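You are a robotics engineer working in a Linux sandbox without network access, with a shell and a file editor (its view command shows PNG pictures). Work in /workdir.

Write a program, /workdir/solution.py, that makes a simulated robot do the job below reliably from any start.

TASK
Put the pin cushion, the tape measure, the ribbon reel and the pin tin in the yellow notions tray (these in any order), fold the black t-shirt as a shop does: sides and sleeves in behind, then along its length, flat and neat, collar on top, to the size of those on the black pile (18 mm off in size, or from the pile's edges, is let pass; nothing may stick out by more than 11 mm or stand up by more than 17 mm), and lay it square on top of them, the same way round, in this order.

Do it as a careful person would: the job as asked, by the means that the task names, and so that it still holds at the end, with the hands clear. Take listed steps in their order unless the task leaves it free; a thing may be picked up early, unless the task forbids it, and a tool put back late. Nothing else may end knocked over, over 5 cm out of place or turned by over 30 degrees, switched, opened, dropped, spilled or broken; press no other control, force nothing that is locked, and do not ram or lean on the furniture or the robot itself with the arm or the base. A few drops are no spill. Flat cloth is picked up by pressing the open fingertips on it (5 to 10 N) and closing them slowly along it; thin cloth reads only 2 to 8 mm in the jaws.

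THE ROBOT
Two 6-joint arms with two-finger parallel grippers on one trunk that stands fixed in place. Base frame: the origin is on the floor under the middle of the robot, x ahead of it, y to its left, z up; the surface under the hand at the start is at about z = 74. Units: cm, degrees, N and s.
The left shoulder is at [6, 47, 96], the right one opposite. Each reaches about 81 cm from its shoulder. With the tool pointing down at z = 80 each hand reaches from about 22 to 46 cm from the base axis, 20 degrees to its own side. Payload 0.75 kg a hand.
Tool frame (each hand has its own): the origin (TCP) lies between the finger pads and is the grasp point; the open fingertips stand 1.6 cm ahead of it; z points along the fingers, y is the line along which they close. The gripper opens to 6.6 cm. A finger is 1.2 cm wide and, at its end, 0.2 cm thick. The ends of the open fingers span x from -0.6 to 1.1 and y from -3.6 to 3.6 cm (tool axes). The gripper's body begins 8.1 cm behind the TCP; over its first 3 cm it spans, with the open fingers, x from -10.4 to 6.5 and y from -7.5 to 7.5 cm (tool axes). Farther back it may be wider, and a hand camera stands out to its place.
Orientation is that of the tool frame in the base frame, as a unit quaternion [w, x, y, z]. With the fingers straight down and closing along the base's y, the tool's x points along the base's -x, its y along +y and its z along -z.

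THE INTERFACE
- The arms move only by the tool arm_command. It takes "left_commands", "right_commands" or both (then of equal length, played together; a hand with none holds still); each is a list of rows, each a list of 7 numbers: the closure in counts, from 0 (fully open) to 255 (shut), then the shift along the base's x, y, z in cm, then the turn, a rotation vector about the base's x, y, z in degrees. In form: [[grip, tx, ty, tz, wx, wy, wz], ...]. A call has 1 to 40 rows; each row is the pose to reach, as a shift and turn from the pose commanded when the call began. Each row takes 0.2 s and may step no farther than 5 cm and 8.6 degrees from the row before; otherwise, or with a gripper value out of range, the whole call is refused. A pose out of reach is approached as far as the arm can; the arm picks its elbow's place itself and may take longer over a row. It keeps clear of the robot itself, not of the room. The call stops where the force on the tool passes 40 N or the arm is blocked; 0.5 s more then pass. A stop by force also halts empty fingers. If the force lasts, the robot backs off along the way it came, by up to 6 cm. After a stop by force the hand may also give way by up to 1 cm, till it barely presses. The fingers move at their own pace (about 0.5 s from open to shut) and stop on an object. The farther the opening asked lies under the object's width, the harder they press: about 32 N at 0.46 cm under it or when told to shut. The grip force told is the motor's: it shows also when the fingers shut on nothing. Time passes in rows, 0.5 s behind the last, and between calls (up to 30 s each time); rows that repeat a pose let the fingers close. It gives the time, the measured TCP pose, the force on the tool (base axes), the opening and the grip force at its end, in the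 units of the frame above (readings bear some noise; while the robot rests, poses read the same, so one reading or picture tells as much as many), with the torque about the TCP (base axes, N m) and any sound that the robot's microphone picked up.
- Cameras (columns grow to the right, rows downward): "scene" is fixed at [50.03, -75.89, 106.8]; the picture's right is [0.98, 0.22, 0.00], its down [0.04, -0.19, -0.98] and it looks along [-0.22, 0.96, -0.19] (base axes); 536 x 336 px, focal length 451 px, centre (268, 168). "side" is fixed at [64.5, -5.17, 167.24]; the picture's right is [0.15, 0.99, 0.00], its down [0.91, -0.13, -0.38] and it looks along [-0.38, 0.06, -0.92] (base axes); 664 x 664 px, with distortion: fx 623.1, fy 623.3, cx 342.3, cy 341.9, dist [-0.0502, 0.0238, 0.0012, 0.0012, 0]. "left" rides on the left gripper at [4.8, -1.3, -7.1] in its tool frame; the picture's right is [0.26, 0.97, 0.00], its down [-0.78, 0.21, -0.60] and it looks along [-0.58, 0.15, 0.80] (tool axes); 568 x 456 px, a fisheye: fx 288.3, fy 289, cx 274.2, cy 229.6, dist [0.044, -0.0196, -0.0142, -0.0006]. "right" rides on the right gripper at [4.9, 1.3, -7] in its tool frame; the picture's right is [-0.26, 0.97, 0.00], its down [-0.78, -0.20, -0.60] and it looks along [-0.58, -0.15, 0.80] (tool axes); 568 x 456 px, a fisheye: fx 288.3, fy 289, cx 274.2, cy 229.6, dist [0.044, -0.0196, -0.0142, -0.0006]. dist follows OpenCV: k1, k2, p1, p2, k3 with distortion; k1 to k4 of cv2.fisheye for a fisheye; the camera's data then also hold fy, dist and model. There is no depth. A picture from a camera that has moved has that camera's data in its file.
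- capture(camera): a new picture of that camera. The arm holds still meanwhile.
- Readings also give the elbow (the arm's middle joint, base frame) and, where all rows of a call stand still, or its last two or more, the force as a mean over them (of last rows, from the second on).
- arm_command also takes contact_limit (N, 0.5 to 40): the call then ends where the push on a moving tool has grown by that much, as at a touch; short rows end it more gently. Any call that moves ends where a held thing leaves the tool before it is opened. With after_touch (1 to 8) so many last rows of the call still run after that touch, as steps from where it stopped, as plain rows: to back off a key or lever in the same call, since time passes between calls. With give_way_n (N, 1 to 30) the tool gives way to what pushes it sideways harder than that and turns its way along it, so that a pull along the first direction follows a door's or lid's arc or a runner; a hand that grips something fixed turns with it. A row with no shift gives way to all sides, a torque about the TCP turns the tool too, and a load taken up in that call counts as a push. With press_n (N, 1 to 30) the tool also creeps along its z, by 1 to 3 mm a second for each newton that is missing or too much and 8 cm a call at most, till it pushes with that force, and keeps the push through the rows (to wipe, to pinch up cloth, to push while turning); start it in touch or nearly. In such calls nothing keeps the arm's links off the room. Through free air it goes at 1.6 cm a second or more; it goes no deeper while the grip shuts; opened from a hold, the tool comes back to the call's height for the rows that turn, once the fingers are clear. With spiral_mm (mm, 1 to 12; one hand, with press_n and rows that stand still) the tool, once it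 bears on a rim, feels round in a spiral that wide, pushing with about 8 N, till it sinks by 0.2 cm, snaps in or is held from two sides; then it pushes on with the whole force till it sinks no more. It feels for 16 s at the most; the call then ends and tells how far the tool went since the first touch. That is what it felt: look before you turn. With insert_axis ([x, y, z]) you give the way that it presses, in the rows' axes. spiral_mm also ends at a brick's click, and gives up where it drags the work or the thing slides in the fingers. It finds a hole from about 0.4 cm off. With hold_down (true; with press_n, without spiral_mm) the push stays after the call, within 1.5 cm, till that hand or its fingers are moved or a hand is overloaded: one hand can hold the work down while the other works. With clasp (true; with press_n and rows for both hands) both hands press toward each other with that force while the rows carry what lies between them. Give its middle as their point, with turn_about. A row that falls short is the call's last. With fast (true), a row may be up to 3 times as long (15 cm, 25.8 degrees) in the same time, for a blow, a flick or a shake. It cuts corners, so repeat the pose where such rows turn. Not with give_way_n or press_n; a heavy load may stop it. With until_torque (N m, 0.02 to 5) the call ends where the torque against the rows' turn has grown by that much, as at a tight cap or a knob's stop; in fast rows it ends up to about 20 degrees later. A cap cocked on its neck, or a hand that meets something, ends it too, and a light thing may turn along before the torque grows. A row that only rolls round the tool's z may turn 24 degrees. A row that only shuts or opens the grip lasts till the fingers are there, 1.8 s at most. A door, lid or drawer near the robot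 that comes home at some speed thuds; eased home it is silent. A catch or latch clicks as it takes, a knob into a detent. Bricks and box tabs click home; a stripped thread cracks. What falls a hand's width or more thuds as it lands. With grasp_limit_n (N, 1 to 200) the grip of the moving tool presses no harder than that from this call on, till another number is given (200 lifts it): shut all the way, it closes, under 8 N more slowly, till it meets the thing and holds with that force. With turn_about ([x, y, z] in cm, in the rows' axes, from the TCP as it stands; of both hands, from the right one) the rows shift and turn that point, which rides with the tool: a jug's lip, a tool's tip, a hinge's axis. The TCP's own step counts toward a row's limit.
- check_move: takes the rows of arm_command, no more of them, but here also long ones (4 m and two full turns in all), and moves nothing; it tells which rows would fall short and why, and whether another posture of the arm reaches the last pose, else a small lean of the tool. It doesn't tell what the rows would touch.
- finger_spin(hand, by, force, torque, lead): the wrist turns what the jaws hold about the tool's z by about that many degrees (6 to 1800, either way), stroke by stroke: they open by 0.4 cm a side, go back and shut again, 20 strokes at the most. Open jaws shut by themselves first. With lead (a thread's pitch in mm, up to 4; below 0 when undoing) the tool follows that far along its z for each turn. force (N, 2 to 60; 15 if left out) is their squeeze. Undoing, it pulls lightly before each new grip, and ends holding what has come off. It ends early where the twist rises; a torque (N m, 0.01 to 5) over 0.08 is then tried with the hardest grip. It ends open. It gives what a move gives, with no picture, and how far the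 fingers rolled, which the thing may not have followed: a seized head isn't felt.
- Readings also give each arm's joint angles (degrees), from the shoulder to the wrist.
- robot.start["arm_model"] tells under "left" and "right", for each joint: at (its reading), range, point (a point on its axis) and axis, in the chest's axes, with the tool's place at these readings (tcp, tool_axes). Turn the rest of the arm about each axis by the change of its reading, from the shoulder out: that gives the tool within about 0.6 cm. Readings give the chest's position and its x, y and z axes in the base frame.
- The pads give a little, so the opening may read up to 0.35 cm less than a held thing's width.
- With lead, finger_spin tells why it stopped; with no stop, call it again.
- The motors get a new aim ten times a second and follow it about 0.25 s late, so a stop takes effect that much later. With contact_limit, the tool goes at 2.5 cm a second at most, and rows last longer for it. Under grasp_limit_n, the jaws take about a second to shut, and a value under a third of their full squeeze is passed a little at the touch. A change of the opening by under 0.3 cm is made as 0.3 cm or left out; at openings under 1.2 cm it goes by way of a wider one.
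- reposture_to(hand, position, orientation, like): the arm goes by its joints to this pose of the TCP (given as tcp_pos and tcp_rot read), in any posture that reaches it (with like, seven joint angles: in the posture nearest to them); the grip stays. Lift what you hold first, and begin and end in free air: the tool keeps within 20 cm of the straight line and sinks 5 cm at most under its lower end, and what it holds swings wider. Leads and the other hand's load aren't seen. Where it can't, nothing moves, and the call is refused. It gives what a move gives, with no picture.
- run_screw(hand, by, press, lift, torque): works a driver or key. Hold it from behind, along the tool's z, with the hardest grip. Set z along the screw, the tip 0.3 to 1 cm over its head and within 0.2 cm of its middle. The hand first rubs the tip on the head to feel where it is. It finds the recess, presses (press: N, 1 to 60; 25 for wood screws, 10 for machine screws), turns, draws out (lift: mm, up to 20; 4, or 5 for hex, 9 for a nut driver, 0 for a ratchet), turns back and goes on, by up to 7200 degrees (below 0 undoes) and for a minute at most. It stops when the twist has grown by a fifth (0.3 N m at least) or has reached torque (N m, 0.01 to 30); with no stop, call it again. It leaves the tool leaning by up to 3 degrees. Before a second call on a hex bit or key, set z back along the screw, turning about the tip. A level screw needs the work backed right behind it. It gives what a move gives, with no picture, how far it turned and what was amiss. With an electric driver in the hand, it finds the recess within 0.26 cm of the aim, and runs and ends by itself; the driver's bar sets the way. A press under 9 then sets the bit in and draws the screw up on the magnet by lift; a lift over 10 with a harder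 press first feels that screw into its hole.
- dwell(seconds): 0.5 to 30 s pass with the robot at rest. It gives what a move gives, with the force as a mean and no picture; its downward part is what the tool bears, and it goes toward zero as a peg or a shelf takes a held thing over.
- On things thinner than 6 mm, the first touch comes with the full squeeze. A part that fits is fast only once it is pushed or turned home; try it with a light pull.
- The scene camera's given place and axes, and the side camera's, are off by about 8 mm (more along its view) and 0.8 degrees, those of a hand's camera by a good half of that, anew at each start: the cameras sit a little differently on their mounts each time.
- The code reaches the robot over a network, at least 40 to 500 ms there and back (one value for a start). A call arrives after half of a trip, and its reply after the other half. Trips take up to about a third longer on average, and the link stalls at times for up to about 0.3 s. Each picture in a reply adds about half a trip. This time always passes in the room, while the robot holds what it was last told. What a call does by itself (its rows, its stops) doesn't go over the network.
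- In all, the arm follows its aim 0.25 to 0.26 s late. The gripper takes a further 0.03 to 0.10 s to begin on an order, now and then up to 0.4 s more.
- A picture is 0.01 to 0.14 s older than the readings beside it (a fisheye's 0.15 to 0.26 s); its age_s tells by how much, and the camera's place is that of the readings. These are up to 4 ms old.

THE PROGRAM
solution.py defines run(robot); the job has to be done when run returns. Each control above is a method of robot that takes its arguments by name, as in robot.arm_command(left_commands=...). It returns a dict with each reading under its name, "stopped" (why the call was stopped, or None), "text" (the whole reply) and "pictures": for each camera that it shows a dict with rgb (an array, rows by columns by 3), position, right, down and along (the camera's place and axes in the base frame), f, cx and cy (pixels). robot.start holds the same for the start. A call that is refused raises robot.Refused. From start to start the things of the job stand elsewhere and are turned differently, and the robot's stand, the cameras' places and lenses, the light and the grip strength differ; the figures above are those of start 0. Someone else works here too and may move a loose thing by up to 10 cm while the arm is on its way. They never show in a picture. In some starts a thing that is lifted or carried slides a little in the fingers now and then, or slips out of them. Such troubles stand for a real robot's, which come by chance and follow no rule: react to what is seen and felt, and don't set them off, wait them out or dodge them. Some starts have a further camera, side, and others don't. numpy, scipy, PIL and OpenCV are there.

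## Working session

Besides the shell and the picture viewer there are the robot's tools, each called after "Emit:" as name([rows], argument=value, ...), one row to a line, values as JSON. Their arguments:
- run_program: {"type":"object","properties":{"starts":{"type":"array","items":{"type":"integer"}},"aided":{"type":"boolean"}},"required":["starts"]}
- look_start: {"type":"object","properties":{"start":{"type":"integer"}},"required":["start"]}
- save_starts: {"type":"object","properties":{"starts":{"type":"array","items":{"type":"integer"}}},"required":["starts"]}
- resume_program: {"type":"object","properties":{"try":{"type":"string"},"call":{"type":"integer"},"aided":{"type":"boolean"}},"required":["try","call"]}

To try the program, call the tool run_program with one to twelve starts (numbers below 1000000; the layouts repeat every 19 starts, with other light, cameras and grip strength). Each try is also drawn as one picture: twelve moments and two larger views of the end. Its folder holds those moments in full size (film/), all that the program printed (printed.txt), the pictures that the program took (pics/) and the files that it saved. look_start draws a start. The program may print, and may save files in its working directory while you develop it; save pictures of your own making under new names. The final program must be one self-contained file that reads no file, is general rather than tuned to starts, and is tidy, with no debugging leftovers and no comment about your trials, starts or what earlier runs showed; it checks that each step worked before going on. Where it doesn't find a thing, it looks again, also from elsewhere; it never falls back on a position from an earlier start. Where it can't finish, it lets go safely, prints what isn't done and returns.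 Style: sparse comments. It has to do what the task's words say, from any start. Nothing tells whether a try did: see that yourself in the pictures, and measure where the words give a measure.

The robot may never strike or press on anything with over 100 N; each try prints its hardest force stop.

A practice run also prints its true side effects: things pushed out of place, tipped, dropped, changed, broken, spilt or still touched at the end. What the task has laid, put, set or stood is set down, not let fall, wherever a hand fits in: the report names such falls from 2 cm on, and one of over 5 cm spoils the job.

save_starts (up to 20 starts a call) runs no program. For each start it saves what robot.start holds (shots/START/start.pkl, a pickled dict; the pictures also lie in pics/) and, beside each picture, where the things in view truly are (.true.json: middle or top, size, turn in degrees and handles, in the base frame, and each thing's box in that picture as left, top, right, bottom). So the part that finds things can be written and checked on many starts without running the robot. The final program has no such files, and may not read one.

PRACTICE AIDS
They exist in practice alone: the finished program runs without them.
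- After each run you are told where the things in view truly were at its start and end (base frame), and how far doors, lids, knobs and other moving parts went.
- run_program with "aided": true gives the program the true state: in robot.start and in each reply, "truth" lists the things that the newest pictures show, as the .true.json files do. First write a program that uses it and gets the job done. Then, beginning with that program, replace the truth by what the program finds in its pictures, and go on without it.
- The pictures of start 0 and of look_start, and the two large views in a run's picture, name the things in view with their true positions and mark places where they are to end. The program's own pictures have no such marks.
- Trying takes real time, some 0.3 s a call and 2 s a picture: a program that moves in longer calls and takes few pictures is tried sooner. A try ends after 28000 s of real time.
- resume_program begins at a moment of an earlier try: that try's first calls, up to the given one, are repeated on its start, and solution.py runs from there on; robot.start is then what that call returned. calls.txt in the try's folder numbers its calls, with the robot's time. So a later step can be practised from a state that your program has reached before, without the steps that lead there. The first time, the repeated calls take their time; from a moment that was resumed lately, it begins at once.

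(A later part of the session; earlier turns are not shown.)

```bash
cd /workdir; cat dev/b_vision.py
```

```text
# ---------------------------------------------------------------- cameras

class Chart:
    """A grid over a part of the table, indexed [x, y]."""

    def __init__(self, x0, x1, y0, y1, cell):
        self.origin, self.cell = np.array([x0, y0], float), cell
        self.xy = np.stack(np.meshgrid(np.arange(x0, x1, cell), np.arange(y0, y1, cell), indexing="ij"), -1)
        self.x, self.y = self.xy[..., 0], self.xy[..., 1]

    @classmethod
    def around(cls, p, half, cell):
        return cls(p[0] - half, p[0] + half, p[1] - half, p[1] + half, cell)

    def disc(self, radius):
        n = int(round(radius / self.cell))
        return (np.hypot(*np.mgrid[-n:n + 1, -n:n + 1]) <= n + 0.3).astype(np.uint8)

    def grown(self, mask, by):
        change = cv2.dilate if by > 0 else cv2.erode
        return change(mask.astype(np.uint8), self.disc(abs(by))) > 0

    def area(self, mask):
        return float(mask.sum()) * self.cell ** 2

    def blobs(self, mask, least):
        """The connected parts of a mask with their holes filled, largest first."""
        labels, count = ndimage.label(mask)
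        sizes = np.bincount(labels.ravel(), minlength=count + 1)[1:] * self.cell ** 2
        return [ndimage.binary_fill_holes(labels == i + 1) for i in np.argsort(-sizes) if sizes[i] >= least]

    def box(self, mask):
        """Middle, heading of the longer side, length and width of the smallest rectangle round a mask."""
        middle, (a, b), angle = cv2.minAreaRect(self.xy[mask].astype(np.float32))
        return np.array(middle), wrap(angle + 90 * (b > a), 180), max(a, b) + self.cell, min(a, b) + self.cell

    def sample(self, image, points):
        index = (np.asarray(points, float) - self.origin) / self.cell
        return ndimage.map_coordinates(image.astype(np.float32), np.moveaxis(index, -1, 0), order=1, mode="nearest")


class Picture:
    """A picture from a hand's fisheye camera."""

    def __init__(self, data, hand, tip, rot):
        self.hand, self.rgb = hand, np.ascontiguousarray(data["rgb"])
        self.focal, self.centre = np.array([data["f"], data["fy"]]), np.array([data["cx"], data["cy"]]) - 0.5
        self.lens = np.r_[np.asarray(data["dist"])[::-1], 1.0]
        self.read_place = np.array(data["position"], float)
        self.read_axes = np.array([data["right"], data["down"], data["along"]], float)
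        turn, shift = Posture(hand, tip, rot).response(self.read_place)
        mount = rot.as_matrix()
        self.turn, self.shift = np.hstack([turn, np.radians(mount), 0 * mount]), np.hstack([shift, 0 * mount, mount])

    def correct(self, errors):
        """errors: six joint offsets, then the turn and the shift of the camera on its mount."""
        self.place = self.read_place + self.shift @ errors
        self.axes = Rot.from_rotvec(self.turn @ errors).apply(self.read_axes)

    def prepare(self, errors, clear):
        self.correct(errors)
        self.clear, self.white = clear, np.ones(3, np.float32)
        colour, seen = self.top(Chart(32, 80, -80, 45, 1.5), TABLE)
        colour = colour[seen & (colour.min(-1) > 0.55 * colour.max(-1))]
        if len(colour):
            bright = colour.sum(1)
            self.white = np.median(colour[bright >= 0.7 * np.percentile(bright, 90)], axis=0)
        return self

    def pixels(self, points):
        p = (points - self.place) @ self.axes.T
        r = np.hypot(p[..., 0], p[..., 1]) + 1e-9
        angle = np.arctan2(r, p[..., 2])
        scale = np.where(angle < 1.25, angle * np.polyval(self.lens, angle ** 2), 9.0) / r
        return p[..., :2] * scale[..., None] * self.focal + self.centre

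    def rays(self, pixels):
        p = (pixels - self.centre) / self.focal
        angle = r = np.hypot(p[:, 0], p[:, 1]) + 1e-9
        for _ in range(12):
            angle = r / np.polyval(self.lens, angle ** 2)
        return np.c_[p * (np.sin(angle) / r)[:, None], np.cos(angle)]

    def top(self, chart, z):
        """The view from above of the plane at height z: colours relative to the table's, and what is in sight."""
        uv = self.pixels(np.dstack([chart.xy, np.full(chart.x.shape, z)])).astype(np.float32)
        colour = cv2.remap(self.rgb, uv, None, cv2.INTER_LINEAR).astype(np.float32) / self.white
        return colour, cv2.remap(self.clear, uv, None, cv2.INTER_NEAREST) > 0


def matched_rays(pictures, clear):
    """Pairs of pictures and the rays, in camera axes, of features that both show."""
    sift, features = cv2.SIFT_create(600, contrastThreshold=0.02), []
    for p in pictures:
        points, codes = sift.detectAndCompute(cv2.cvtColor(p.rgb, cv2.COLOR_RGB2GRAY), clear[p.hand])
        if len(points) > 5:
            codes = np.sqrt(codes / codes.sum(1, keepdims=True))
            features.append((pictures.index(p), p.rays(np.array([k.pt for k in points])), codes))
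    pairs, rays = [], []
    for (i, rays_i, codes_i), (j, rays_j, codes_j) in combinations(features, 2):
        if norm(pictures[i].read_place - pictures[j].read_place) > 4:
            gap = np.sqrt(np.maximum(2 - 2 * codes_i @ codes_j.T, 0))
            best = gap.argmin(1)
            first, second = np.partition(gap, 1, axis=1)[:, :2].T
            for k in np.flatnonzero((first < 0.75 * second) & (gap.argmin(0)[best] == np.arange(len(best)))):
                pairs.append((i, j))
                rays.append((rays_i[k], rays_j[best[k]]))
    return np.array(pairs, int).reshape(-1, 2), np.array(rays).reshape(-1, 2, 3)


def fit_errors(pictures, clear):
    """The errors of joints and camera mounts that make matched rays meet, and how many then do."""
    pairs, rays = matched_rays(pictures, clear)
    spread = np.tile([0.5, 0.4, 0.6, 2, 2, 2, 0.4, 0.4, 0.4, 0.3, 0.3, 0.3], 2)

    def misses(errors):
        for p in pictures:
            p.correct(errors.reshape(2, 12)[HANDS.index(p.hand)])
        places, axes = np.array([p.place for p in pictures]), np.array([p.axes for p in pictures])
        a, b = np.einsum("nki,nkij->knj", rays, axes[pairs])
        base = places[pairs[:, 0]] - places[pairs[:, 1]]
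        na, nb = np.cross(base, a), np.cross(base, b)
        return pictures[0].focal[0] * (na * b).sum(1) / np.sqrt((na * na + nb * nb).sum(1))

    def cost(errors, scale):
        miss = misses(errors) / scale
        return np.r_[0.7 * np.sign(miss) * np.sqrt(np.log1p(miss ** 2)), errors / spread]

    errors = np.zeros(24)
    for scale in (8, 4, 2, 1, 0.6):
        errors = least_squares(cost, errors, args=(scale,), max_nfev=6).x
    return dict(zip(HANDS, errors.reshape(2, 12))), int((np.abs(misses(errors)) < 1).sum())


class Eyes:
    """Takes pictures with the hands' cameras, which it first calibrates together with the arms."""

    TOUR = [((38, 52, 104), 10, -5, 10), ((46, 40, 96), -50, 15, 20), ((40, 30, 108), 20, -15, 20),
            ((45, 22, 100), 60, -10, 60), ((30, 18, 94), -20, 25, -20), ((40, 20, 93), -100, 0, 0),
            ((44, 18, 97), -60, -12, -60), ((33, 14, 112), -15, 0, 0)]

    def __init__(self, arms):
        self.arms = arms

    def shot(self, hand):
        return Picture(self.arms.robot.capture(camera=hand)["pictures"][hand], hand, *self.arms.reading(hand))

    def calibrate(self):
        pictures = []
        for lift in (0, 5):
            for (x, y, z), yaw, tilt, toward in self.TOUR:
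                self.arms.move({h: [((x, s * y, z + lift), tool(s * yaw, tilt, s * toward), OPEN)]
                                for h, s in SIDE.items()}, rest=3)
                pictures += [self.shot(h) for h in HANDS]
            self.clear = {h: self.past_fingers([p.rgb for p in pictures if p.hand == h]) for h in HANDS}
            self.errors, matches = fit_errors(pictures, self.clear)
            if matches > 250:
                break
        self.arms.offsets = {h: self.errors[h][:6] for h in HANDS}
        return [p.prepare(self.errors[p.hand], self.clear[p.hand]) for p in pictures]

    @staticmethod
    def past_fingers(images):
        """The pixels that the open fingers and the lens's rim leave free: those are dark in all pictures."""
        grey = [cv2.GaussianBlur(image.max(2), (0, 0), 1.2) for image in images]
        brightest = np.max([g / np.percentile(g, 90) for g in grey], axis=0)
        blind = cv2.dilate((brightest < 0.55).astype(np.uint8), np.ones((9, 9)))
        blind[[0, 1, -2, -1], :] = blind[:, [0, 1, -2, -1]] = 1
        return 1 - blind

    def picture(self, hand):
        return self.shot(hand).prepare(self.errors[hand], self.clear[hand])

    def look(self, poses):
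        """Brings the open hands to poses {hand: (tip, rot)} and takes a picture with each."""
        self.arms.move({h: [(p, r, OPEN)] for h, (p, r) in poses.items()}, rest=2)
        return [self.picture(h) for h in poses]

    def look_at(self, hand, xy, height, yaw):
        """A picture from a camera about that high over the table, with xy between the fingers."""
        return self.look({hand: (at(xy - 0.1 * height * along(yaw), TABLE + height - 9), tool(yaw))})[0]


def shade(colour):
    return colour.mean(-1)


def pale(colour):
    return (shade(colour) > 0.6) & (colour.min(-1) > 0.75 * colour.max(-1))


def dark(colour):
    return (shade(colour) < 0.56) & (colour.max(-1) - colour.min(-1) < 0.17)


def votes(pictures, chart, z, test):
    """For each cell, the share of the pictures that see it in which it passes the test, and their number."""
    views = [p.top(chart, z) for p in pictures]
    count = np.sum([seen for _, seen in views], axis=0)
    return np.sum([test(colour) & seen for colour, seen in views], axis=0) / np.maximum(count, 1), count


def table_edges(pictures):
    """x of the table's near edge and y of its left end."""
    chart = Chart(14, 80, -45, 56, 0.25)
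    share, count = votes(pictures, chart, TABLE, lambda colour: ~dark(colour))
    top, seen = (share > 0.6) & (count > 0), count > 0
    middle = np.abs(chart.y[0]) < 40
    rows = top[:, middle].sum(1) / np.maximum(seen[:, middle].sum(1), 1)
    off = np.flatnonzero((rows < 0.3) & (chart.x[:, 0] < 42))
    near = chart.x[off[-1] + 1, 0] if len(off) else chart.x[0, 0]
    deep = chart.x[:, 0] > near + 4
    columns = top[deep].sum(0) / np.maximum(seen[deep].sum(0), 1)
    off = np.flatnonzero((columns < 0.4) & (chart.y[0] > 30))
    return near, chart.y[0, off[0] if len(off) else -1]
```

```bash
cd /workdir; cat dev/d_cloth.py dev/e_fold.py
```

```text
# ---------------------------------------------------------------- handling cloth

def level_tool(hand, xy, yaw, z=TABLE, least=0):
    """The orientation nearest to tool(yaw), either way round, that reaches xy with both fingertips level."""
    outward = radial(hand, xy)
    turn = wrap(yaw - outward, 180)
    for share in (1, 0.8, 0.6, 0.4, 0.2, 0):
        for tilt in range(least, 46 if share == 0 else 40, 3):
            rot = tool(outward + share * turn, tilt)
            if Posture(hand, at(xy, z), rot).lack(1.5) == 0:
                return rot
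    return tool(outward, 45)


class Cloth:
    """Sees the shirt on the table, pinches it up and lets it go."""

    def __init__(self, arms, eyes, pictures, near):
        self.arms, self.eyes, self.near = arms, eyes, near
        self.chart = Chart(near + 0.3, near + 58, -55, 48, 0.3)
        chart = Chart(near + 1, near + 58, -88, 25, 0.4)
        share, count = votes(pictures, chart, TABLE + 1, lambda colour: ~pale(colour) & ~yellow(colour))
        solid = ndimage.binary_fill_holes((share > 0.85) & (count > 1))
        blobs = sorted(chart.blobs(chart.grown(chart.grown(solid, -4), 4), 120)[:2], key=lambda b: chart.y[b].mean())
        if len(blobs) < 2:
            raise Trouble("the shirt and the pile could not be told apart")
        middle, yaw, length, width = chart.box(blobs[0])
        self.pile = Pile(arms, eyes, near, (*middle, wrap(yaw, 90)))
        self.heap = chart.xy[blobs[1]].mean(0)

    def without_pile(self, picture, chart):
        scale = (picture.place[2] - TABLE) / (picture.place[2] - TABLE - self.pile.height)
        corners = np.vstack([self.pile.corners(), picture.place[:2] + scale * (self.pile.corners() - picture.place[:2])])
        cells = cv2.convexHull(np.round((corners - chart.origin)[:, ::-1] / chart.cell).astype(np.int32))
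        return ~chart.grown(cv2.fillConvexPoly(np.zeros(chart.x.shape, np.uint8), cells, 1), 1.2)

    def silhouette(self, pictures, z=TABLE + 0.3):
        """Sets the shirt's mask on the chart, and the mask of its print."""
        chart = self.chart
        black, bright = np.zeros((2, *chart.x.shape), bool)
        for p in pictures:
            colour, seen = p.top(chart, z)
            seen &= self.without_pile(p, chart)
            black |= seen & dark(colour)
            bright |= seen & ~dark(colour)
        black &= ~bright
        blobs = chart.blobs(chart.grown(chart.grown(black, -0.4), 0.4), 40)
        if not blobs:
            raise Trouble("the shirt is not to be seen")
        self.mask = blobs[0]
        self.print = chart.grown(chart.grown(self.mask & bright, -0.6), 0.6)
        return self.mask

    def lookout(self, hand):
        return np.array([max(self.near + 9, 33), 14 * SIDE[hand], 112]), tool(-15 * SIDE[hand])

    def survey(self):
        return self.silhouette(self.eyes.look({h: self.lookout(h) for h in HANDS}))

    def pinch(self, grasps, opening=JAWS, z=TABLE, press=0.25, tilt=0):
        """grasps: {hand: (xy, yaw)}. Presses the open fingertips on the cloth and shuts them; True if all hold some."""
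        down, shut = {}, {}
        for h, (xy, yaw) in grasps.items():
            rot = level_tool(h, xy, yaw, z, tilt)
            z0 = z + 0.9 * np.hypot(*rot.apply([0, 0, 1.0])[:2])
            down[h] = [(at(xy, z0 + 7), rot, counts(opening)), (at(xy, z0 + 2), rot, None), (at(xy, z0 + 0.6), rot, None),
                       (at(xy, z0 - press), rot, None)]
            shut[h] = [(at(xy, z0 - press - 0.03 * s), None, counts(opening * (1 - s))) for s in (0.2, 0.4, 0.6, 0.8, 1)]
        self.arms.move(down)
        self.arms.move(shut, rest=1, grasp_limit_n=200)
        return all(self.arms.width(h) > 0.04 for h in grasps)

    def let_go(self, hands, opening=4.0, lift=7.0):
        self.arms.move({h: [(None, None, counts(opening)), (self.arms.aim[h][0] + lift * UP, None, None)] for h in hands})

    def corner(self, direction):
        """The place to pinch at the silhouette's far end in a direction."""
        edge = outline(self.chart, self.mask)
        tip = edge[np.argmax(edge @ direction)]
        around = self.mask & (np.linalg.norm(self.chart.xy - tip, axis=-1) < 4)
        inward = unit(self.chart.xy[around].mean(0) - tip)
        return tip + 1.6 * inward, heading(inward)

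    def trail(self, hand):
        """Lets the shirt hang from one hand and draws it out over the table; returns where to pinch its lowest point."""
        s, free, arms = SIDE[hand], other(hand), self.arms
        x = self.near + 18
        top, end = np.array([x, -4 * s, 131]), np.array([x - 9, 36 * s, 90])
        rot = tool(radial(hand, top), 50)
        arms.move({hand: [(arms.aim[hand][0] + 8 * UP, None, None), (top, rot, None), STILL, STILL, (top - 7 * UP, None, None),
                          (end, tool(radial(hand, end), 15), None)],
                   free: [(at(arms.aim[free][0], max(arms.aim[free][0][2], 96)), None, OPEN), ((x - 12, -36 * s, 104), tool(), None),
                          STILL, STILL, STILL, ((x - 4, -9 * s, 101), tool(40 * s), None)]}, rest=2)
        self.silhouette([self.eyes.picture(free)])
        xy, yaw = self.corner(unit(top[:2] - end[:2]))
        return xy, yaw, arms.tip(hand)

    def take_from_heap(self):
        hand = "right" if self.heap[1] < 0 else "left"
        picture = self.eyes.look_at(hand, self.heap, 38, 10 * -SIDE[hand])
        edge = outline(self.chart, self.silhouette([picture]))
        middle = self.chart.xy[self.mask].mean(0)
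        edge = edge[np.linalg.norm(edge - SHOULDER[hand][:2], axis=1) < 66]
        tip = edge[np.argmax(np.linalg.norm(edge - middle, axis=1))]
        self.pinch({hand: self.corner(unit(tip - middle))})
        return hand


# ---------------------------------------------------------------- folding

def inward(hand, yaw, tilt=24):
    """Closing along the heading yaw and leaning off the other hand, so that the two fit side by side."""
    return tool(yaw - 90 * SIDE[hand], tilt)


class Frame:
    """A place and a heading on the table; points in it are given as (ahead, left)."""

    def __init__(self, origin, yaw):
        self.origin, self.yaw = np.array(origin[:2], float), yaw

    def place(self, ahead, left):
        return self.origin + turned([ahead, left], self.yaw)

    def local(self, points):
        return turned(points - self.origin, -self.yaw)


class Folder(Cloth):

    def pegs(self, grasps, depth=1.8, margin=0.8, z=TABLE):
        """grasps: {hand: (place on an edge, heading into the cloth, rot)}. Pinches the edge from outside."""
        down, shut, opening = {}, {}, depth + margin
        for h, (edge, into, rot) in grasps.items():
            closing = rot.apply([0, 1.0, 0])
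            closing *= np.sign(closing[:2] @ along(into))
            onward = at(unit(closing[:2]), 0)
            outer = at(edge, z - 0.2 + 0.9 * abs(rot.apply([1.0, 0, 0])[2])) - margin * onward
            down[h] = [(outer + opening / 2 * closing + dz * UP, rot, counts(opening)) for dz in (7, 2.2, 0.8, 0)]
            shut[h] = [(outer + 0.75 * s * opening * onward + (1 - s) * opening / 2 * closing - 0.03 * s * UP, None, counts(opening * (1 - s)))
                       for s in (0.25, 0.5, 0.75, 1)]
        self.arms.move(down)
        self.arms.move(shut, rest=1, grasp_limit_n=200)
        return all(self.arms.width(h) > 0.04 for h in grasps)

    def pat(self, pats, z=TABLE):
        """pats: {hand: [(xy, rot)]}. Presses the open fingertips down there to set the creases."""
        paths = {h: [] for h in pats}
        for h in pats:
            for xy, rot in pats[h]:
                lean = 0.9 * norm(leaning(h, at(xy, z), rot).apply([0, 0, 1.0])[:2])
                paths[h] += [(at(xy, z + lean + dz), rot, counts(5.0)) for dz in (5.5, 1.5, -0.3, -0.3, 5.5)]
        self.arms.move(paths)

    def outline_frame(self, yaw, size):
        """Frame in the middle of the oblong silhouette, with its length and its width."""
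        chart = self.chart
        core = chart.grown(chart.grown(self.mask, -2), 2)
        middle, angle, *_ = chart.box(core)
        pose, size = fit_rectangle(outline(chart, self.mask)[None], (*middle, yaw + wrap(angle - yaw, 90)), np.array(size), 3.0)
        frame = Frame(pose, pose[2])
        ahead = frame.local(chart.xy[self.mask])[:, 0]
        return Frame(frame.place((ahead.max() + ahead.min()) / 2, 0), pose[2]), np.ptp(ahead) + chart.cell, size[1] + chart.cell

    def end_of(self, frame, left, sign):
        """How far ahead (sign 1) or back (sign -1) the silhouette reaches on a line along the frame."""
        points = frame.local(self.chart.xy[self.mask])
        return sign * ((sign * points[np.abs(points[:, 1] - left) < 0.7, 0]).max() + self.chart.cell / 2)

    def fold_lengthwise(self):
        arms = self.arms
        self.survey()
        frame, length, width = self.outline_frame(0, (46, 21))
        lefts = {h: s * (width / 2 - 2.2) for h, s in SIDE.items()}
        hem = {h: self.end_of(frame, lefts[h], -1) for h in HANDS}
        log("strip", frame.origin, frame.yaw, length, width, hem)
        self.pegs({h: (frame.place(hem[h], lefts[h]), frame.yaw, inward(h, frame.yaw)) for h in HANDS}, 2.0)
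        line = Frame(frame.place((24 - frame.origin[0]) / along(frame.yaw)[0], 0), frame.yaw)
        top = length / 2 - np.mean(list(hem.values())) - 10.5
        self.carry(lefts, [(line, 2.5, 5), (line, -1, 20), (line, 0.3 * top, 20), (line, top - 12, 14)], rest=2)
        line, top = self.collar_end(line, top)
        self.carry(lefts, [(line, top - 6, 9), (line, top - 1.5, 4), (line, top + 0.2, 1.8)], step=2)
        self.lay_down(HANDS, line.yaw)

    def carry(self, lefts, points, step=3.0, **options):
        """Moves both hands side by side through points (frame, ahead, height over the table)."""
        return self.arms.move({h: [(at(f.place(ahead, lefts[h]), TABLE + z), inward(h, f.yaw), None) for f, ahead, z in points]
                               for h in HANDS}, step=step, **options)

    def lay_down(self, hands, onward):
        """Opens the fingers and strokes the pinched edge flat in a heading."""
        stroke = at(along(onward), 0)
        self.arms.move({h: [(None, None, counts(2.4)), (self.arms.aim[h][0] + 2.5 * stroke, None, None),
                            (self.arms.aim[h][0] + 3.5 * stroke + 2 * UP, None, None), (self.arms.aim[h][0] + 3.5 * stroke + 7 * UP, None, None)]
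                        for h in hands}, step=2.5)

    def collar_end(self, line, top):
        """Looks past the held hem: the line through the middle of the shoulders, and how far along it the collar ends."""
        chart = Chart(top - 6, top + 6, -15, 15, 0.2)
        window = Chart(0, 1, 0, 1, 0.2)
        window.xy, window.x = line.origin + turned(chart.xy, line.yaw), chart.x
        black = np.ones(chart.x.shape, bool)
        for h in HANDS:
            colour, seen = self.eyes.picture(h).top(window, TABLE + 0.5)
            black &= dark(colour) | ~seen
        points = chart.xy[chart.blobs(chart.grown(chart.grown(black, -0.2), 0.2), 1)[0]]
        end = points[:, 0].max()
        band = points[np.abs(points[:, 0] - end + 3.8) < 0.6, 1]
        log("collar end", top, end, band.min(), band.max(), line.place(end, (band.min() + band.max()) / 2))
        if abs(end - top) > 5 or not 17 < np.ptp(band) < 24:
            return line, top
        return Frame(line.place(0, (band.min() + band.max()) / 2), line.yaw), end

    def bundle(self, yaw=0.0):
        self.survey()
        frame, length, width = self.outline_frame(yaw, (24, 21))
        log("bundle", frame.origin, frame.yaw, length, width)
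        return frame, length, width

    def set_aside(self):
        """Sets the side creases, then slides the folded shirt to the left under a light press."""
        arms, hand = self.arms, "left"
        frame, length, width = self.bundle()
        self.pat({h: [(frame.place(a, s * (width / 2 - 1.3)), inward(h, frame.yaw)) for a in (length / 2 - 4.5, length / 2 - 13.5)]
                  for h, s in SIDE.items()})
        arms.go("right", (32, -32, 100), tool(), OPEN)
        spot = np.array([max(self.near + 18, 52), 12.0])
        rot = level_tool(hand, frame.origin, radial(hand, frame.origin))
        arms.move({hand: [(at(frame.origin, TABLE + z), rot, OPEN) for z in (8, 3, 1.1)]
                   + [(at(spot, TABLE + z), Rot.from_euler("z", -frame.yaw / 2, degrees=True) * rot, None) for z in (1.0, 8)]}, step=3)
        arms.go(hand, (36, 28, 104), tool(), OPEN)

    def lay_on_pile(self):
        arms, pile = self.arms, self.pile
        frame, length, width = self.bundle()
        lefts = {h: s * (width / 2 - 2.6) for h, s in SIDE.items()}
        self.pegs({h: (frame.place(self.end_of(frame, lefts[h], -1), lefts[h]), frame.yaw, swing(frame.yaw, 25) * inward(h, frame.yaw))
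                   for h in HANDS}, 2.4, 0.9)
        goal, hang, top = Frame(pile.pose, wrap(pile.pose[2] - 180)), 24.0, pile.height
        end = length / 2 - 1.4
        self.carry(lefts, [(frame, -length / 2 + 1.5 + 0.6 * z, z) for z in (4, 12, 20)] + [(frame, 2, top + hang + 3),
                           (goal, end - hang - 4, top + hang + 2)], rest=2)
        side_shot(arms, "scene")
        self.carry(lefts, [(goal, end - 14, top + 12)], step=2.5)
        side_shot(arms, "scene")
        self.carry(lefts, [(goal, end - 6, top + 4), (goal, end - 3, top + 2.4), (goal, end, top + 1.8)], step=2)
        side_shot(arms, "scene")
        self.lay_down(HANDS, goal.yaw)
        return goal
```

```bash
cd /workdir; cat dev/d_a_pile.py dev/dbg.py dev/resume.py dev/build.sh
```

```text
# ---------------------------------------------------------------- the pile

SLAB, RIM, GYRATION = 2.07, 1.2, 10.2
SQUARE = np.array([[1, 1], [1, -1], [-1, -1], [-1, 1]])


def outline(chart, mask):
    contour = max(cv2.findContours(mask.astype(np.uint8), cv2.RETR_EXTERNAL, cv2.CHAIN_APPROX_NONE)[0], key=len)
    return chart.xy[contour[:, 0, 1], contour[:, 0, 0]]


def long_axis(points):
    return heading(np.linalg.eigh(np.cov(points.T))[1][:, -1])


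def fit_rectangle(layers, pose, size, give):
    """Pose (x, y, heading) and size of the rectangle that the nearest of each point's layers lies on."""
    def misses(v):
        off = off_square(layers, v[:2], v[2], v[3:] / 2).min(0)
        return np.r_[np.sign(off) * np.sqrt(np.log1p((off / 0.5) ** 2)), (v[3:] - size) / give]

    v = least_squares(misses, np.r_[pose, size], max_nfev=40).x
    return v[:3], v[3:]


def pushed(pose, size, face, lever, slant, travel, opening=JAWS):
    """The pile's pose, and the fingers' place and heading, after a push that far right of a face's middle."""
    half = np.where(face % 2, size[1], size[0]) / 2 + RIM
    turn = np.degrees(travel * (lever * np.cos(np.radians(slant)) - half * np.sin(np.radians(slant))) / GYRATION ** 2)
    way = pose[..., 2] + 90 * face + turn
    middle = pose[..., :2] + (travel * np.sinc(turn / 360))[..., None] * along(way + slant - turn / 2)
    lever = np.clip(lever, opening / 2 - 7.9, 7.9 - opening / 2)
    fingers = middle - half[..., None] * along(way) - lever[..., None] * along(way + 90)
    return np.concatenate([middle, (pose[..., 2] + turn)[..., None]], -1), fingers, way


def strain(hand, fingers, way):
    """The price of a push in a heading: some where the fingers have to lean, much where they cannot get to."""
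    offset = fingers - SHOULDER[hand][:2]
    reach = np.linalg.norm(offset, axis=-1)
    limit = 61.5 + np.clip(4.5 + 13 * (offset * along(way)).sum(-1) / reach, 0, 4.5)
    return 0.12 * np.maximum(reach - 59.5, 0) + 0.4 * np.maximum(np.maximum(reach - limit, 29.5 - fingers[..., 0]), 0) ** 2


class Pile:
    """The pile is beyond the left hand's reach, so it is slid to where both hands can lay the shirt on it, and back."""

    def __init__(self, arms, eyes, near, pose):
        self.arms, self.eyes, self.near = arms, eyes, near
        self.pose, self.size, self.height = np.array(pose, float), np.array([22.6, 20.2]), 3 * SLAB
        self.home, self.beside = None, []

    def corners(self):
        return self.pose[:2] + turned(SQUARE * self.size / 2, self.pose[2])

    def view(self, hand="right"):
        yaw = radial(hand, self.pose) + 10 * SIDE[hand]
        return self.eyes.look({hand: (at(self.pose[:2] - 7 * along(yaw), TABLE + 37), tool(yaw, -6))})[0]

    def measure(self):
        """Fits the pile's box to its outline in a picture from above; returns the middle of the print on top."""
        for _ in range(3):
            picture, before = self.view(), self.pose
            chart = Chart.around(before, 32, 0.2)
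            colour, seen = picture.top(chart, TABLE)
            seen &= chart.x > self.near + 0.5
            for pose, half in self.beside:
                seen &= off_square(chart.xy, pose[:2], pose[2], half) > 1.5
            core = chart.grown(chart.grown(ndimage.binary_fill_holes(dark(colour) | ~seen) & seen, -1.5), 1.5)
            blobs = chart.blobs(core, 150)
            if not blobs:
                raise Trouble("the pile is not to be seen")
            blob = min(blobs, key=lambda b: norm(chart.xy[b].mean(0) - before[:2]))
            edge = outline(chart, blob)
            edge = edge[chart.sample(chart.grown(seen, -1.0), edge) > 0.5]
            foot, high = picture.place[:2], picture.place[2] - TABLE
            layers = np.array([foot + (edge - foot) * (1 - z / high) for z in (1.0, self.height / 2, self.height - 0.8)])
            patch = chart.xy[chart.grown(blob, -1.5) & seen & ~dark(colour)]
            patch = foot + (patch - foot) * (1 - self.height / high)
            middle, yaw, *_ = chart.box(blob)
            axis = before[2] + wrap(long_axis(patch) - before[2], 180) if len(patch) > 200 else before[2]
            guess = np.r_[foot + (middle - foot) * (1 - self.height / 2 / high), axis + wrap(yaw - axis, 90)]
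            self.pose, self.size = fit_rectangle(layers, guess, self.size, 0.4 if self.home is None else 0.02)
            if norm(self.pose[:2] - before[:2]) < 4:
                break
        return patch.mean(0) if len(patch) > 200 else None

    def find(self):
        """Measures the pile where it stands; the print lies toward the fold, away from the collar."""
        patch = self.measure()
        if patch is not None and (patch - self.pose[:2]) @ along(self.pose[2]) > 0:
            self.pose[2] = wrap(self.pose[2] + 180)
        self.home = self.pose.copy()

    def options(self, poses, pushes, goal):
        """For each pose and push: the pose that it leads to, its price, and the hand that makes it."""
        face, lever, slant, travel = pushes.T
        strains = np.zeros((2, len(poses), len(pushes)))
        for share in (0, 0.5, 1):
            ends, fingers, way = pushed(poses[:, None], self.size, face, lever, slant, share * travel)
            strains = np.maximum(strains, [strain(h, fingers - 2 * (share == 0) * along(way), way) for h in HANDS])
        astray = (ends[..., 0] < min(self.near + 14, goal[0] - 2)) | (ends[..., 1] > max(goal[1], self.pose[1]) + 3)
        astray |= ends[..., 1] < min(goal[1], self.pose[1]) - 5
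        price = 1 + (0.015 + 0.0005 * abs(slant)) * travel + ((ends[..., 2] - poses[:, 2:]) / 100) ** 2 + strains.min(0)
        price += 0.06 * np.maximum(ends[..., 0] - goal[0] - 5, 0) + 50 * astray
        return ends, price, 1 - strains[::-1].argmin(0)

    def plan(self, goal, leeway):
        """The first push (hand, face, lever, slant, travel) on the cheapest way to a pose; None if no push is worth making."""
        def left_over(poses):
            return 1.5 * ((wrap(poses - goal) / leeway) ** 2).sum(-1)

        cell = leeway / 2
        travels = cell[0] * np.array([1, 2, 3, 4.5, 6, 8, 10.5, 14])
        pushes = np.array(list(product(range(4), np.linspace(-6.9, 6.9, 7), (-14, 0, 14), travels)))
        pushes = pushes[abs(pushed(np.zeros(3), self.size, *pushes.T)[0][:, 2]) < 75]
        poses, costs, firsts = self.pose[None], np.zeros(1), np.zeros((1, 0))
        best, least, visited = None, left_over(self.pose), []
        for depth in range(9):
            ends, price, hands = self.options(poses, pushes, goal)
            firsts = np.repeat(firsts, len(pushes), 0) if depth else np.c_[hands[0], pushes]
            poses, costs = ends.reshape(-1, 3), (costs[:, None] + price).ravel()
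            total = costs + left_over(poses)
            if total.min() < least:
                best, least = firsts[total.argmin()], total.min()
            keep = np.flatnonzero((costs + 1 < least) & (costs < costs.min() + 4))
            keep = keep[np.argsort(costs[keep])]
            cells, cheapest = np.unique(np.round(wrap(poses[keep] - goal) / cell) @ [1, 1e3, 1e6], return_index=True)
            keep = keep[cheapest[~np.isin(cells, visited)]]
            keep, visited = keep[np.argsort(total[keep])[:2500]], np.r_[visited, cells]
            if not len(keep):
                break
            poses, costs, firsts = poses[keep], costs[keep], firsts[keep]
        return None if best is None else (HANDS[int(best[0])], *best[1:])

    def push(self, hand, face, lever, slant, travel):
        """Pushes with the flanks of both open fingers, tips below the lowest shirt's rim, which also keeps the shirts in line."""
        arms = self.arms
        opening = JAWS
        for _ in range(2):
            ends, fingers, ways = pushed(self.pose, self.size, face, lever, slant, np.linspace(0, travel, 9), opening)
            fingers, ways = np.vstack([fingers[0] - 3 * along(ways[0]), fingers]), np.r_[ways[0], ways]
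            flip = 180 * (abs(wrap(ways[5] - radial(hand, fingers[5]))) > 110)
            rots = [leaning(hand, at(xy, TABLE), tool(way + flip, 17, way)) for xy, way in zip(fingers, ways)]
            slopes = np.abs([rot.as_matrix()[2, :2] for rot in rots])
            opening = min(opening, 0.45 / (slopes[:, 1].max() + 1e-6))
        path = [(at(xy, TABLE + 0.2 + slope @ [0.9, opening / 2]), rot, counts(opening)) for xy, rot, slope in zip(fingers, rots, slopes)]
        start, rot, _ = path[0]
        if arms.move({hand: [(at(start, TABLE + 18), rot, counts(opening)), (start + 3 * UP, rot, None), path[0]]}):
            arms.move({hand: path[1:]}, step=1.4, turn=4, rest=1)
        got = int(np.linalg.norm(fingers - arms.tip(hand)[:2], axis=1).argmin())
        self.last = arms.tip(hand), ways[got], opening
        end = arms.aim[hand][0] - at(2.5 * along(ways[got]), -0.3)
        arms.move({hand: [(end, None, None), (at(end, TABLE + 17), None, None)]})
        if hand == "left":
            arms.go(hand, (36, 28, 104), tool(), OPEN)
        self.pose = ends[max(got - 1, 0)]
        self.measure()

    def slide(self, goal, leeway):
        """Pushes the pile to a pose; returns how many times the leeway is left."""
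        for _ in range(14):
            push = self.plan(goal, leeway)
            if push is None:
                break
            self.push(*push)
        return norm(wrap(self.pose - goal) / leeway)


import time as _time, pickle as _pickle
_T0 = _time.time()
_N = [0]
_DATA = []
_TRUTH = {}
_LAST = []
def _fmt(x):
    if isinstance(x, (np.ndarray, float, np.floating)): return np.round(x, 2).tolist()
    if isinstance(x, (tuple, list)): return [_fmt(v) for v in x]
    if isinstance(x, dict): return {k: _fmt(v) for k, v in x.items()}
    return x
def log(*a):
    with open("log.txt", "a") as f:
        print("[%4.0f]" % (_time.time() - _T0), *[_fmt(x) for x in a], file=f)
def _keep(name, *what):
    with open(name, "ab") as f:
        _pickle.dump(what, f)
_play0 = Arms.play
_STATE = {}
def _snapshot():
    out = {}
    for k, o in _STATE.items():
        out[k] = (type(o).__name__, {a: v for a, v in vars(o).items() if a not in ("robot", "arms", "eyes", "clear", "check", "mask", "print", "pictures", "notions", "pile")})
        d = out[k][1]
        if "reply" in d: d["reply"] = {a: v for a, v in d["reply"].items() if a not in ("pictures", "truth", "text", "arm_model")}
        if "chart" in d: c = d["chart"]; d["chart"] = (c.x[0, 0], c.x[-1, 0] + c.cell / 2, c.y[0, 0], c.y[0, -1] + c.cell / 2, c.cell)
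    _keep("state.pkl", _N[0], out)
def restore(robot, **classes):
    import base64
    n, state, (e, cl) = _pickle.loads(base64.b64decode(_RESUME))
    _N[0] = n
    _keep("calib.pkl", e, cl)
    for k, (cls, d) in state.items():
        o = _STATE[k] = object.__new__(classes.get(k) or globals()[cls])
        vars(o).update(d)
        if "chart" in d: o.chart = Chart(*d["chart"])
    for k, o in _STATE.items():
        if k != "arms": o.arms = _STATE["arms"]
        if k not in ("arms", "eyes"): o.eyes = _STATE["eyes"]
    if "pile" in _STATE: _STATE["cloth"].pile = _STATE["pile"]
    _STATE["arms"].robot = robot
    vars(_STATE["arms"]).setdefault("unsure", set(HANDS))
    _STATE["eyes"].clear = {h: cv2.imdecode(np.frombuffer(c, np.uint8), 0) for h, c in cl.items()}
    return _STATE
def begin(robot, cls):
    arms = _STATE["arms"] = Arms(robot)
    eyes = _STATE["eyes"] = Eyes(arms)
    pictures = eyes.calibrate()
    near, left_end = table_edges(pictures)
    notions = _STATE["notions"] = Notions(arms, eyes, pictures, near, left_end)
    cloth = _STATE["cloth"] = cls(arms, eyes, pictures, near)
    _STATE["pile"] = cloth.pile
    log("table", near, left_end, "pile", cloth.pile.pose, "heap", cloth.heap)
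    arms.go("right", (30, -40, 108), tool(0))
    notions.clear_away()
    arms.go("left", (32, 34, 104), tool(0))
    log("NOTIONS DONE")
    return _STATE
def _play1(self, rows, options):
    before = dict(self.sent)
    ok = _play0(self, rows, options)
    _N[0] += 1
    for h in rows[-1]:
        p, r = self.aim[h]
        log("#%d t=%.1f" % (_N[0], self.reply["time_s"]), h[0], len(rows), "to", np.round(p, 1), "tilt %d" % np.degrees(np.arccos(min(1, -r.as_matrix()[2, 2]))), "err", np.round(self.tip(h) - p, 1),
            "F", np.round(self.reply[h + "_force"]).astype(int), "w", self.width(h), options or "", self.reply["stopped"] or "", "" if ok else "NOTOK")
    if not ok or "out of reach" in self.reply["text"] or "sound" in self.reply["text"]:
        log("TEXT", [l for l in self.reply["text"].split("\n") if not l.startswith(("left_", "right_", "chest", "time_s", "left j", "right j"))])
    _keep("moves.pkl", _N[0], before, rows, {k: v for k, v in self.reply.items() if k not in ("pictures", "truth")}, dict(self.sent), dict(self.grip))
    _snapshot()
    return ok
Arms.play = _play1
def _shot1(self, hand):
    reply = self.arms.robot.capture(camera=hand)
    _LAST[:] = reply.get("truth", [])
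    _N[0] += 1
    for t in reply.get("truth", []):
        _TRUTH[t["name"]] = t
    t = [x for x in reply.get("truth", []) if x["name"] == "black t-shirt"]
    log("#%d pic" % _N[0], hand, t and {k: t[0].get(k) for k in ("own_corners", "neck", "lies_open", "top_z")} or "")
    _keep("shots.pkl", _N[0], hand, {k: v for k, v in reply["pictures"][hand].items() if k != "rgb"}, self.arms.reading(hand), reply.get("truth"))
    return Picture(reply["pictures"][hand], hand, *self.arms.reading(hand))
Eyes.shot = _shot1
_fit0 = fit_errors
def fit_errors(pictures, clear):
    e, n = _fit0(pictures, clear)
    log("calib", n, e)
    _keep("calib.pkl", e, {h: cv2.imencode(".png", c)[1].tobytes() for h, c in clear.items()})
    return e, n
def side_shot(arms, cam="side"):
    reply = arms.robot.capture(camera=cam)
    _N[0] += 1
    for t in reply.get("truth", []):
        _TRUTH[t["name"]] = t
    t = [x for x in reply.get("truth", []) if x["name"] == "black t-shirt"]
    log("#%d pic" % _N[0], cam, t and {k: t[0].get(k) for k in ("own_corners", "neck", "lies_open", "top_z")} or "")
_measure0, _push0 = Pile.measure, Pile.push
def _measure1(self):
    p = _measure0(self)
    log("PILE", self.pose, self.size, np.r_[getattr(self, 'last', (0, 0))], [t["centre"][:2] + [t["yaw"] + 90] for t in sorted(_LAST, key=lambda t: t.get("centre", [0] * 3)[2]) if "folded" in t["name"]])
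    return p
def _push1(self, *a):
    log("PUSH", a[1:], "expect", pushed(self.pose, self.size, *a[1:])[0])
    _push0(self, *a)
Pile.measure, Pile.push = _measure1, _push1
"""usage: resume.py RUNDIR CALL exp.py -> builds solution.py with the state after that call"""
import sys,pickle,base64,subprocess
def recs(f):
    out=[]
    with open(f,'rb') as fh:
        while True:
            try: out.append(pickle.load(fh))
            except EOFError: return out
d,n=sys.argv[1],int(sys.argv[2])
st=[s for s in recs(d+'/state.pkl') if s[0]<=n][-1][1]
open('/workdir/dev/_resume.py','w').write('\n_RESUME = %r\n'%base64.b64encode(pickle.dumps((n,st,recs(d+'/calib.pkl')[-1]))))
subprocess.run(['/workdir/dev/build.sh','_resume.py']+sys.argv[3:],check=True)
#!/bin/sh
cd /workdir/dev
cat a_motion.py b_vision.py c_notions.py $(ls d_*.py e_*.py 2>/dev/null) dbg.py "$@" > ../solution.py
python -m py_compile ../solution.py
```

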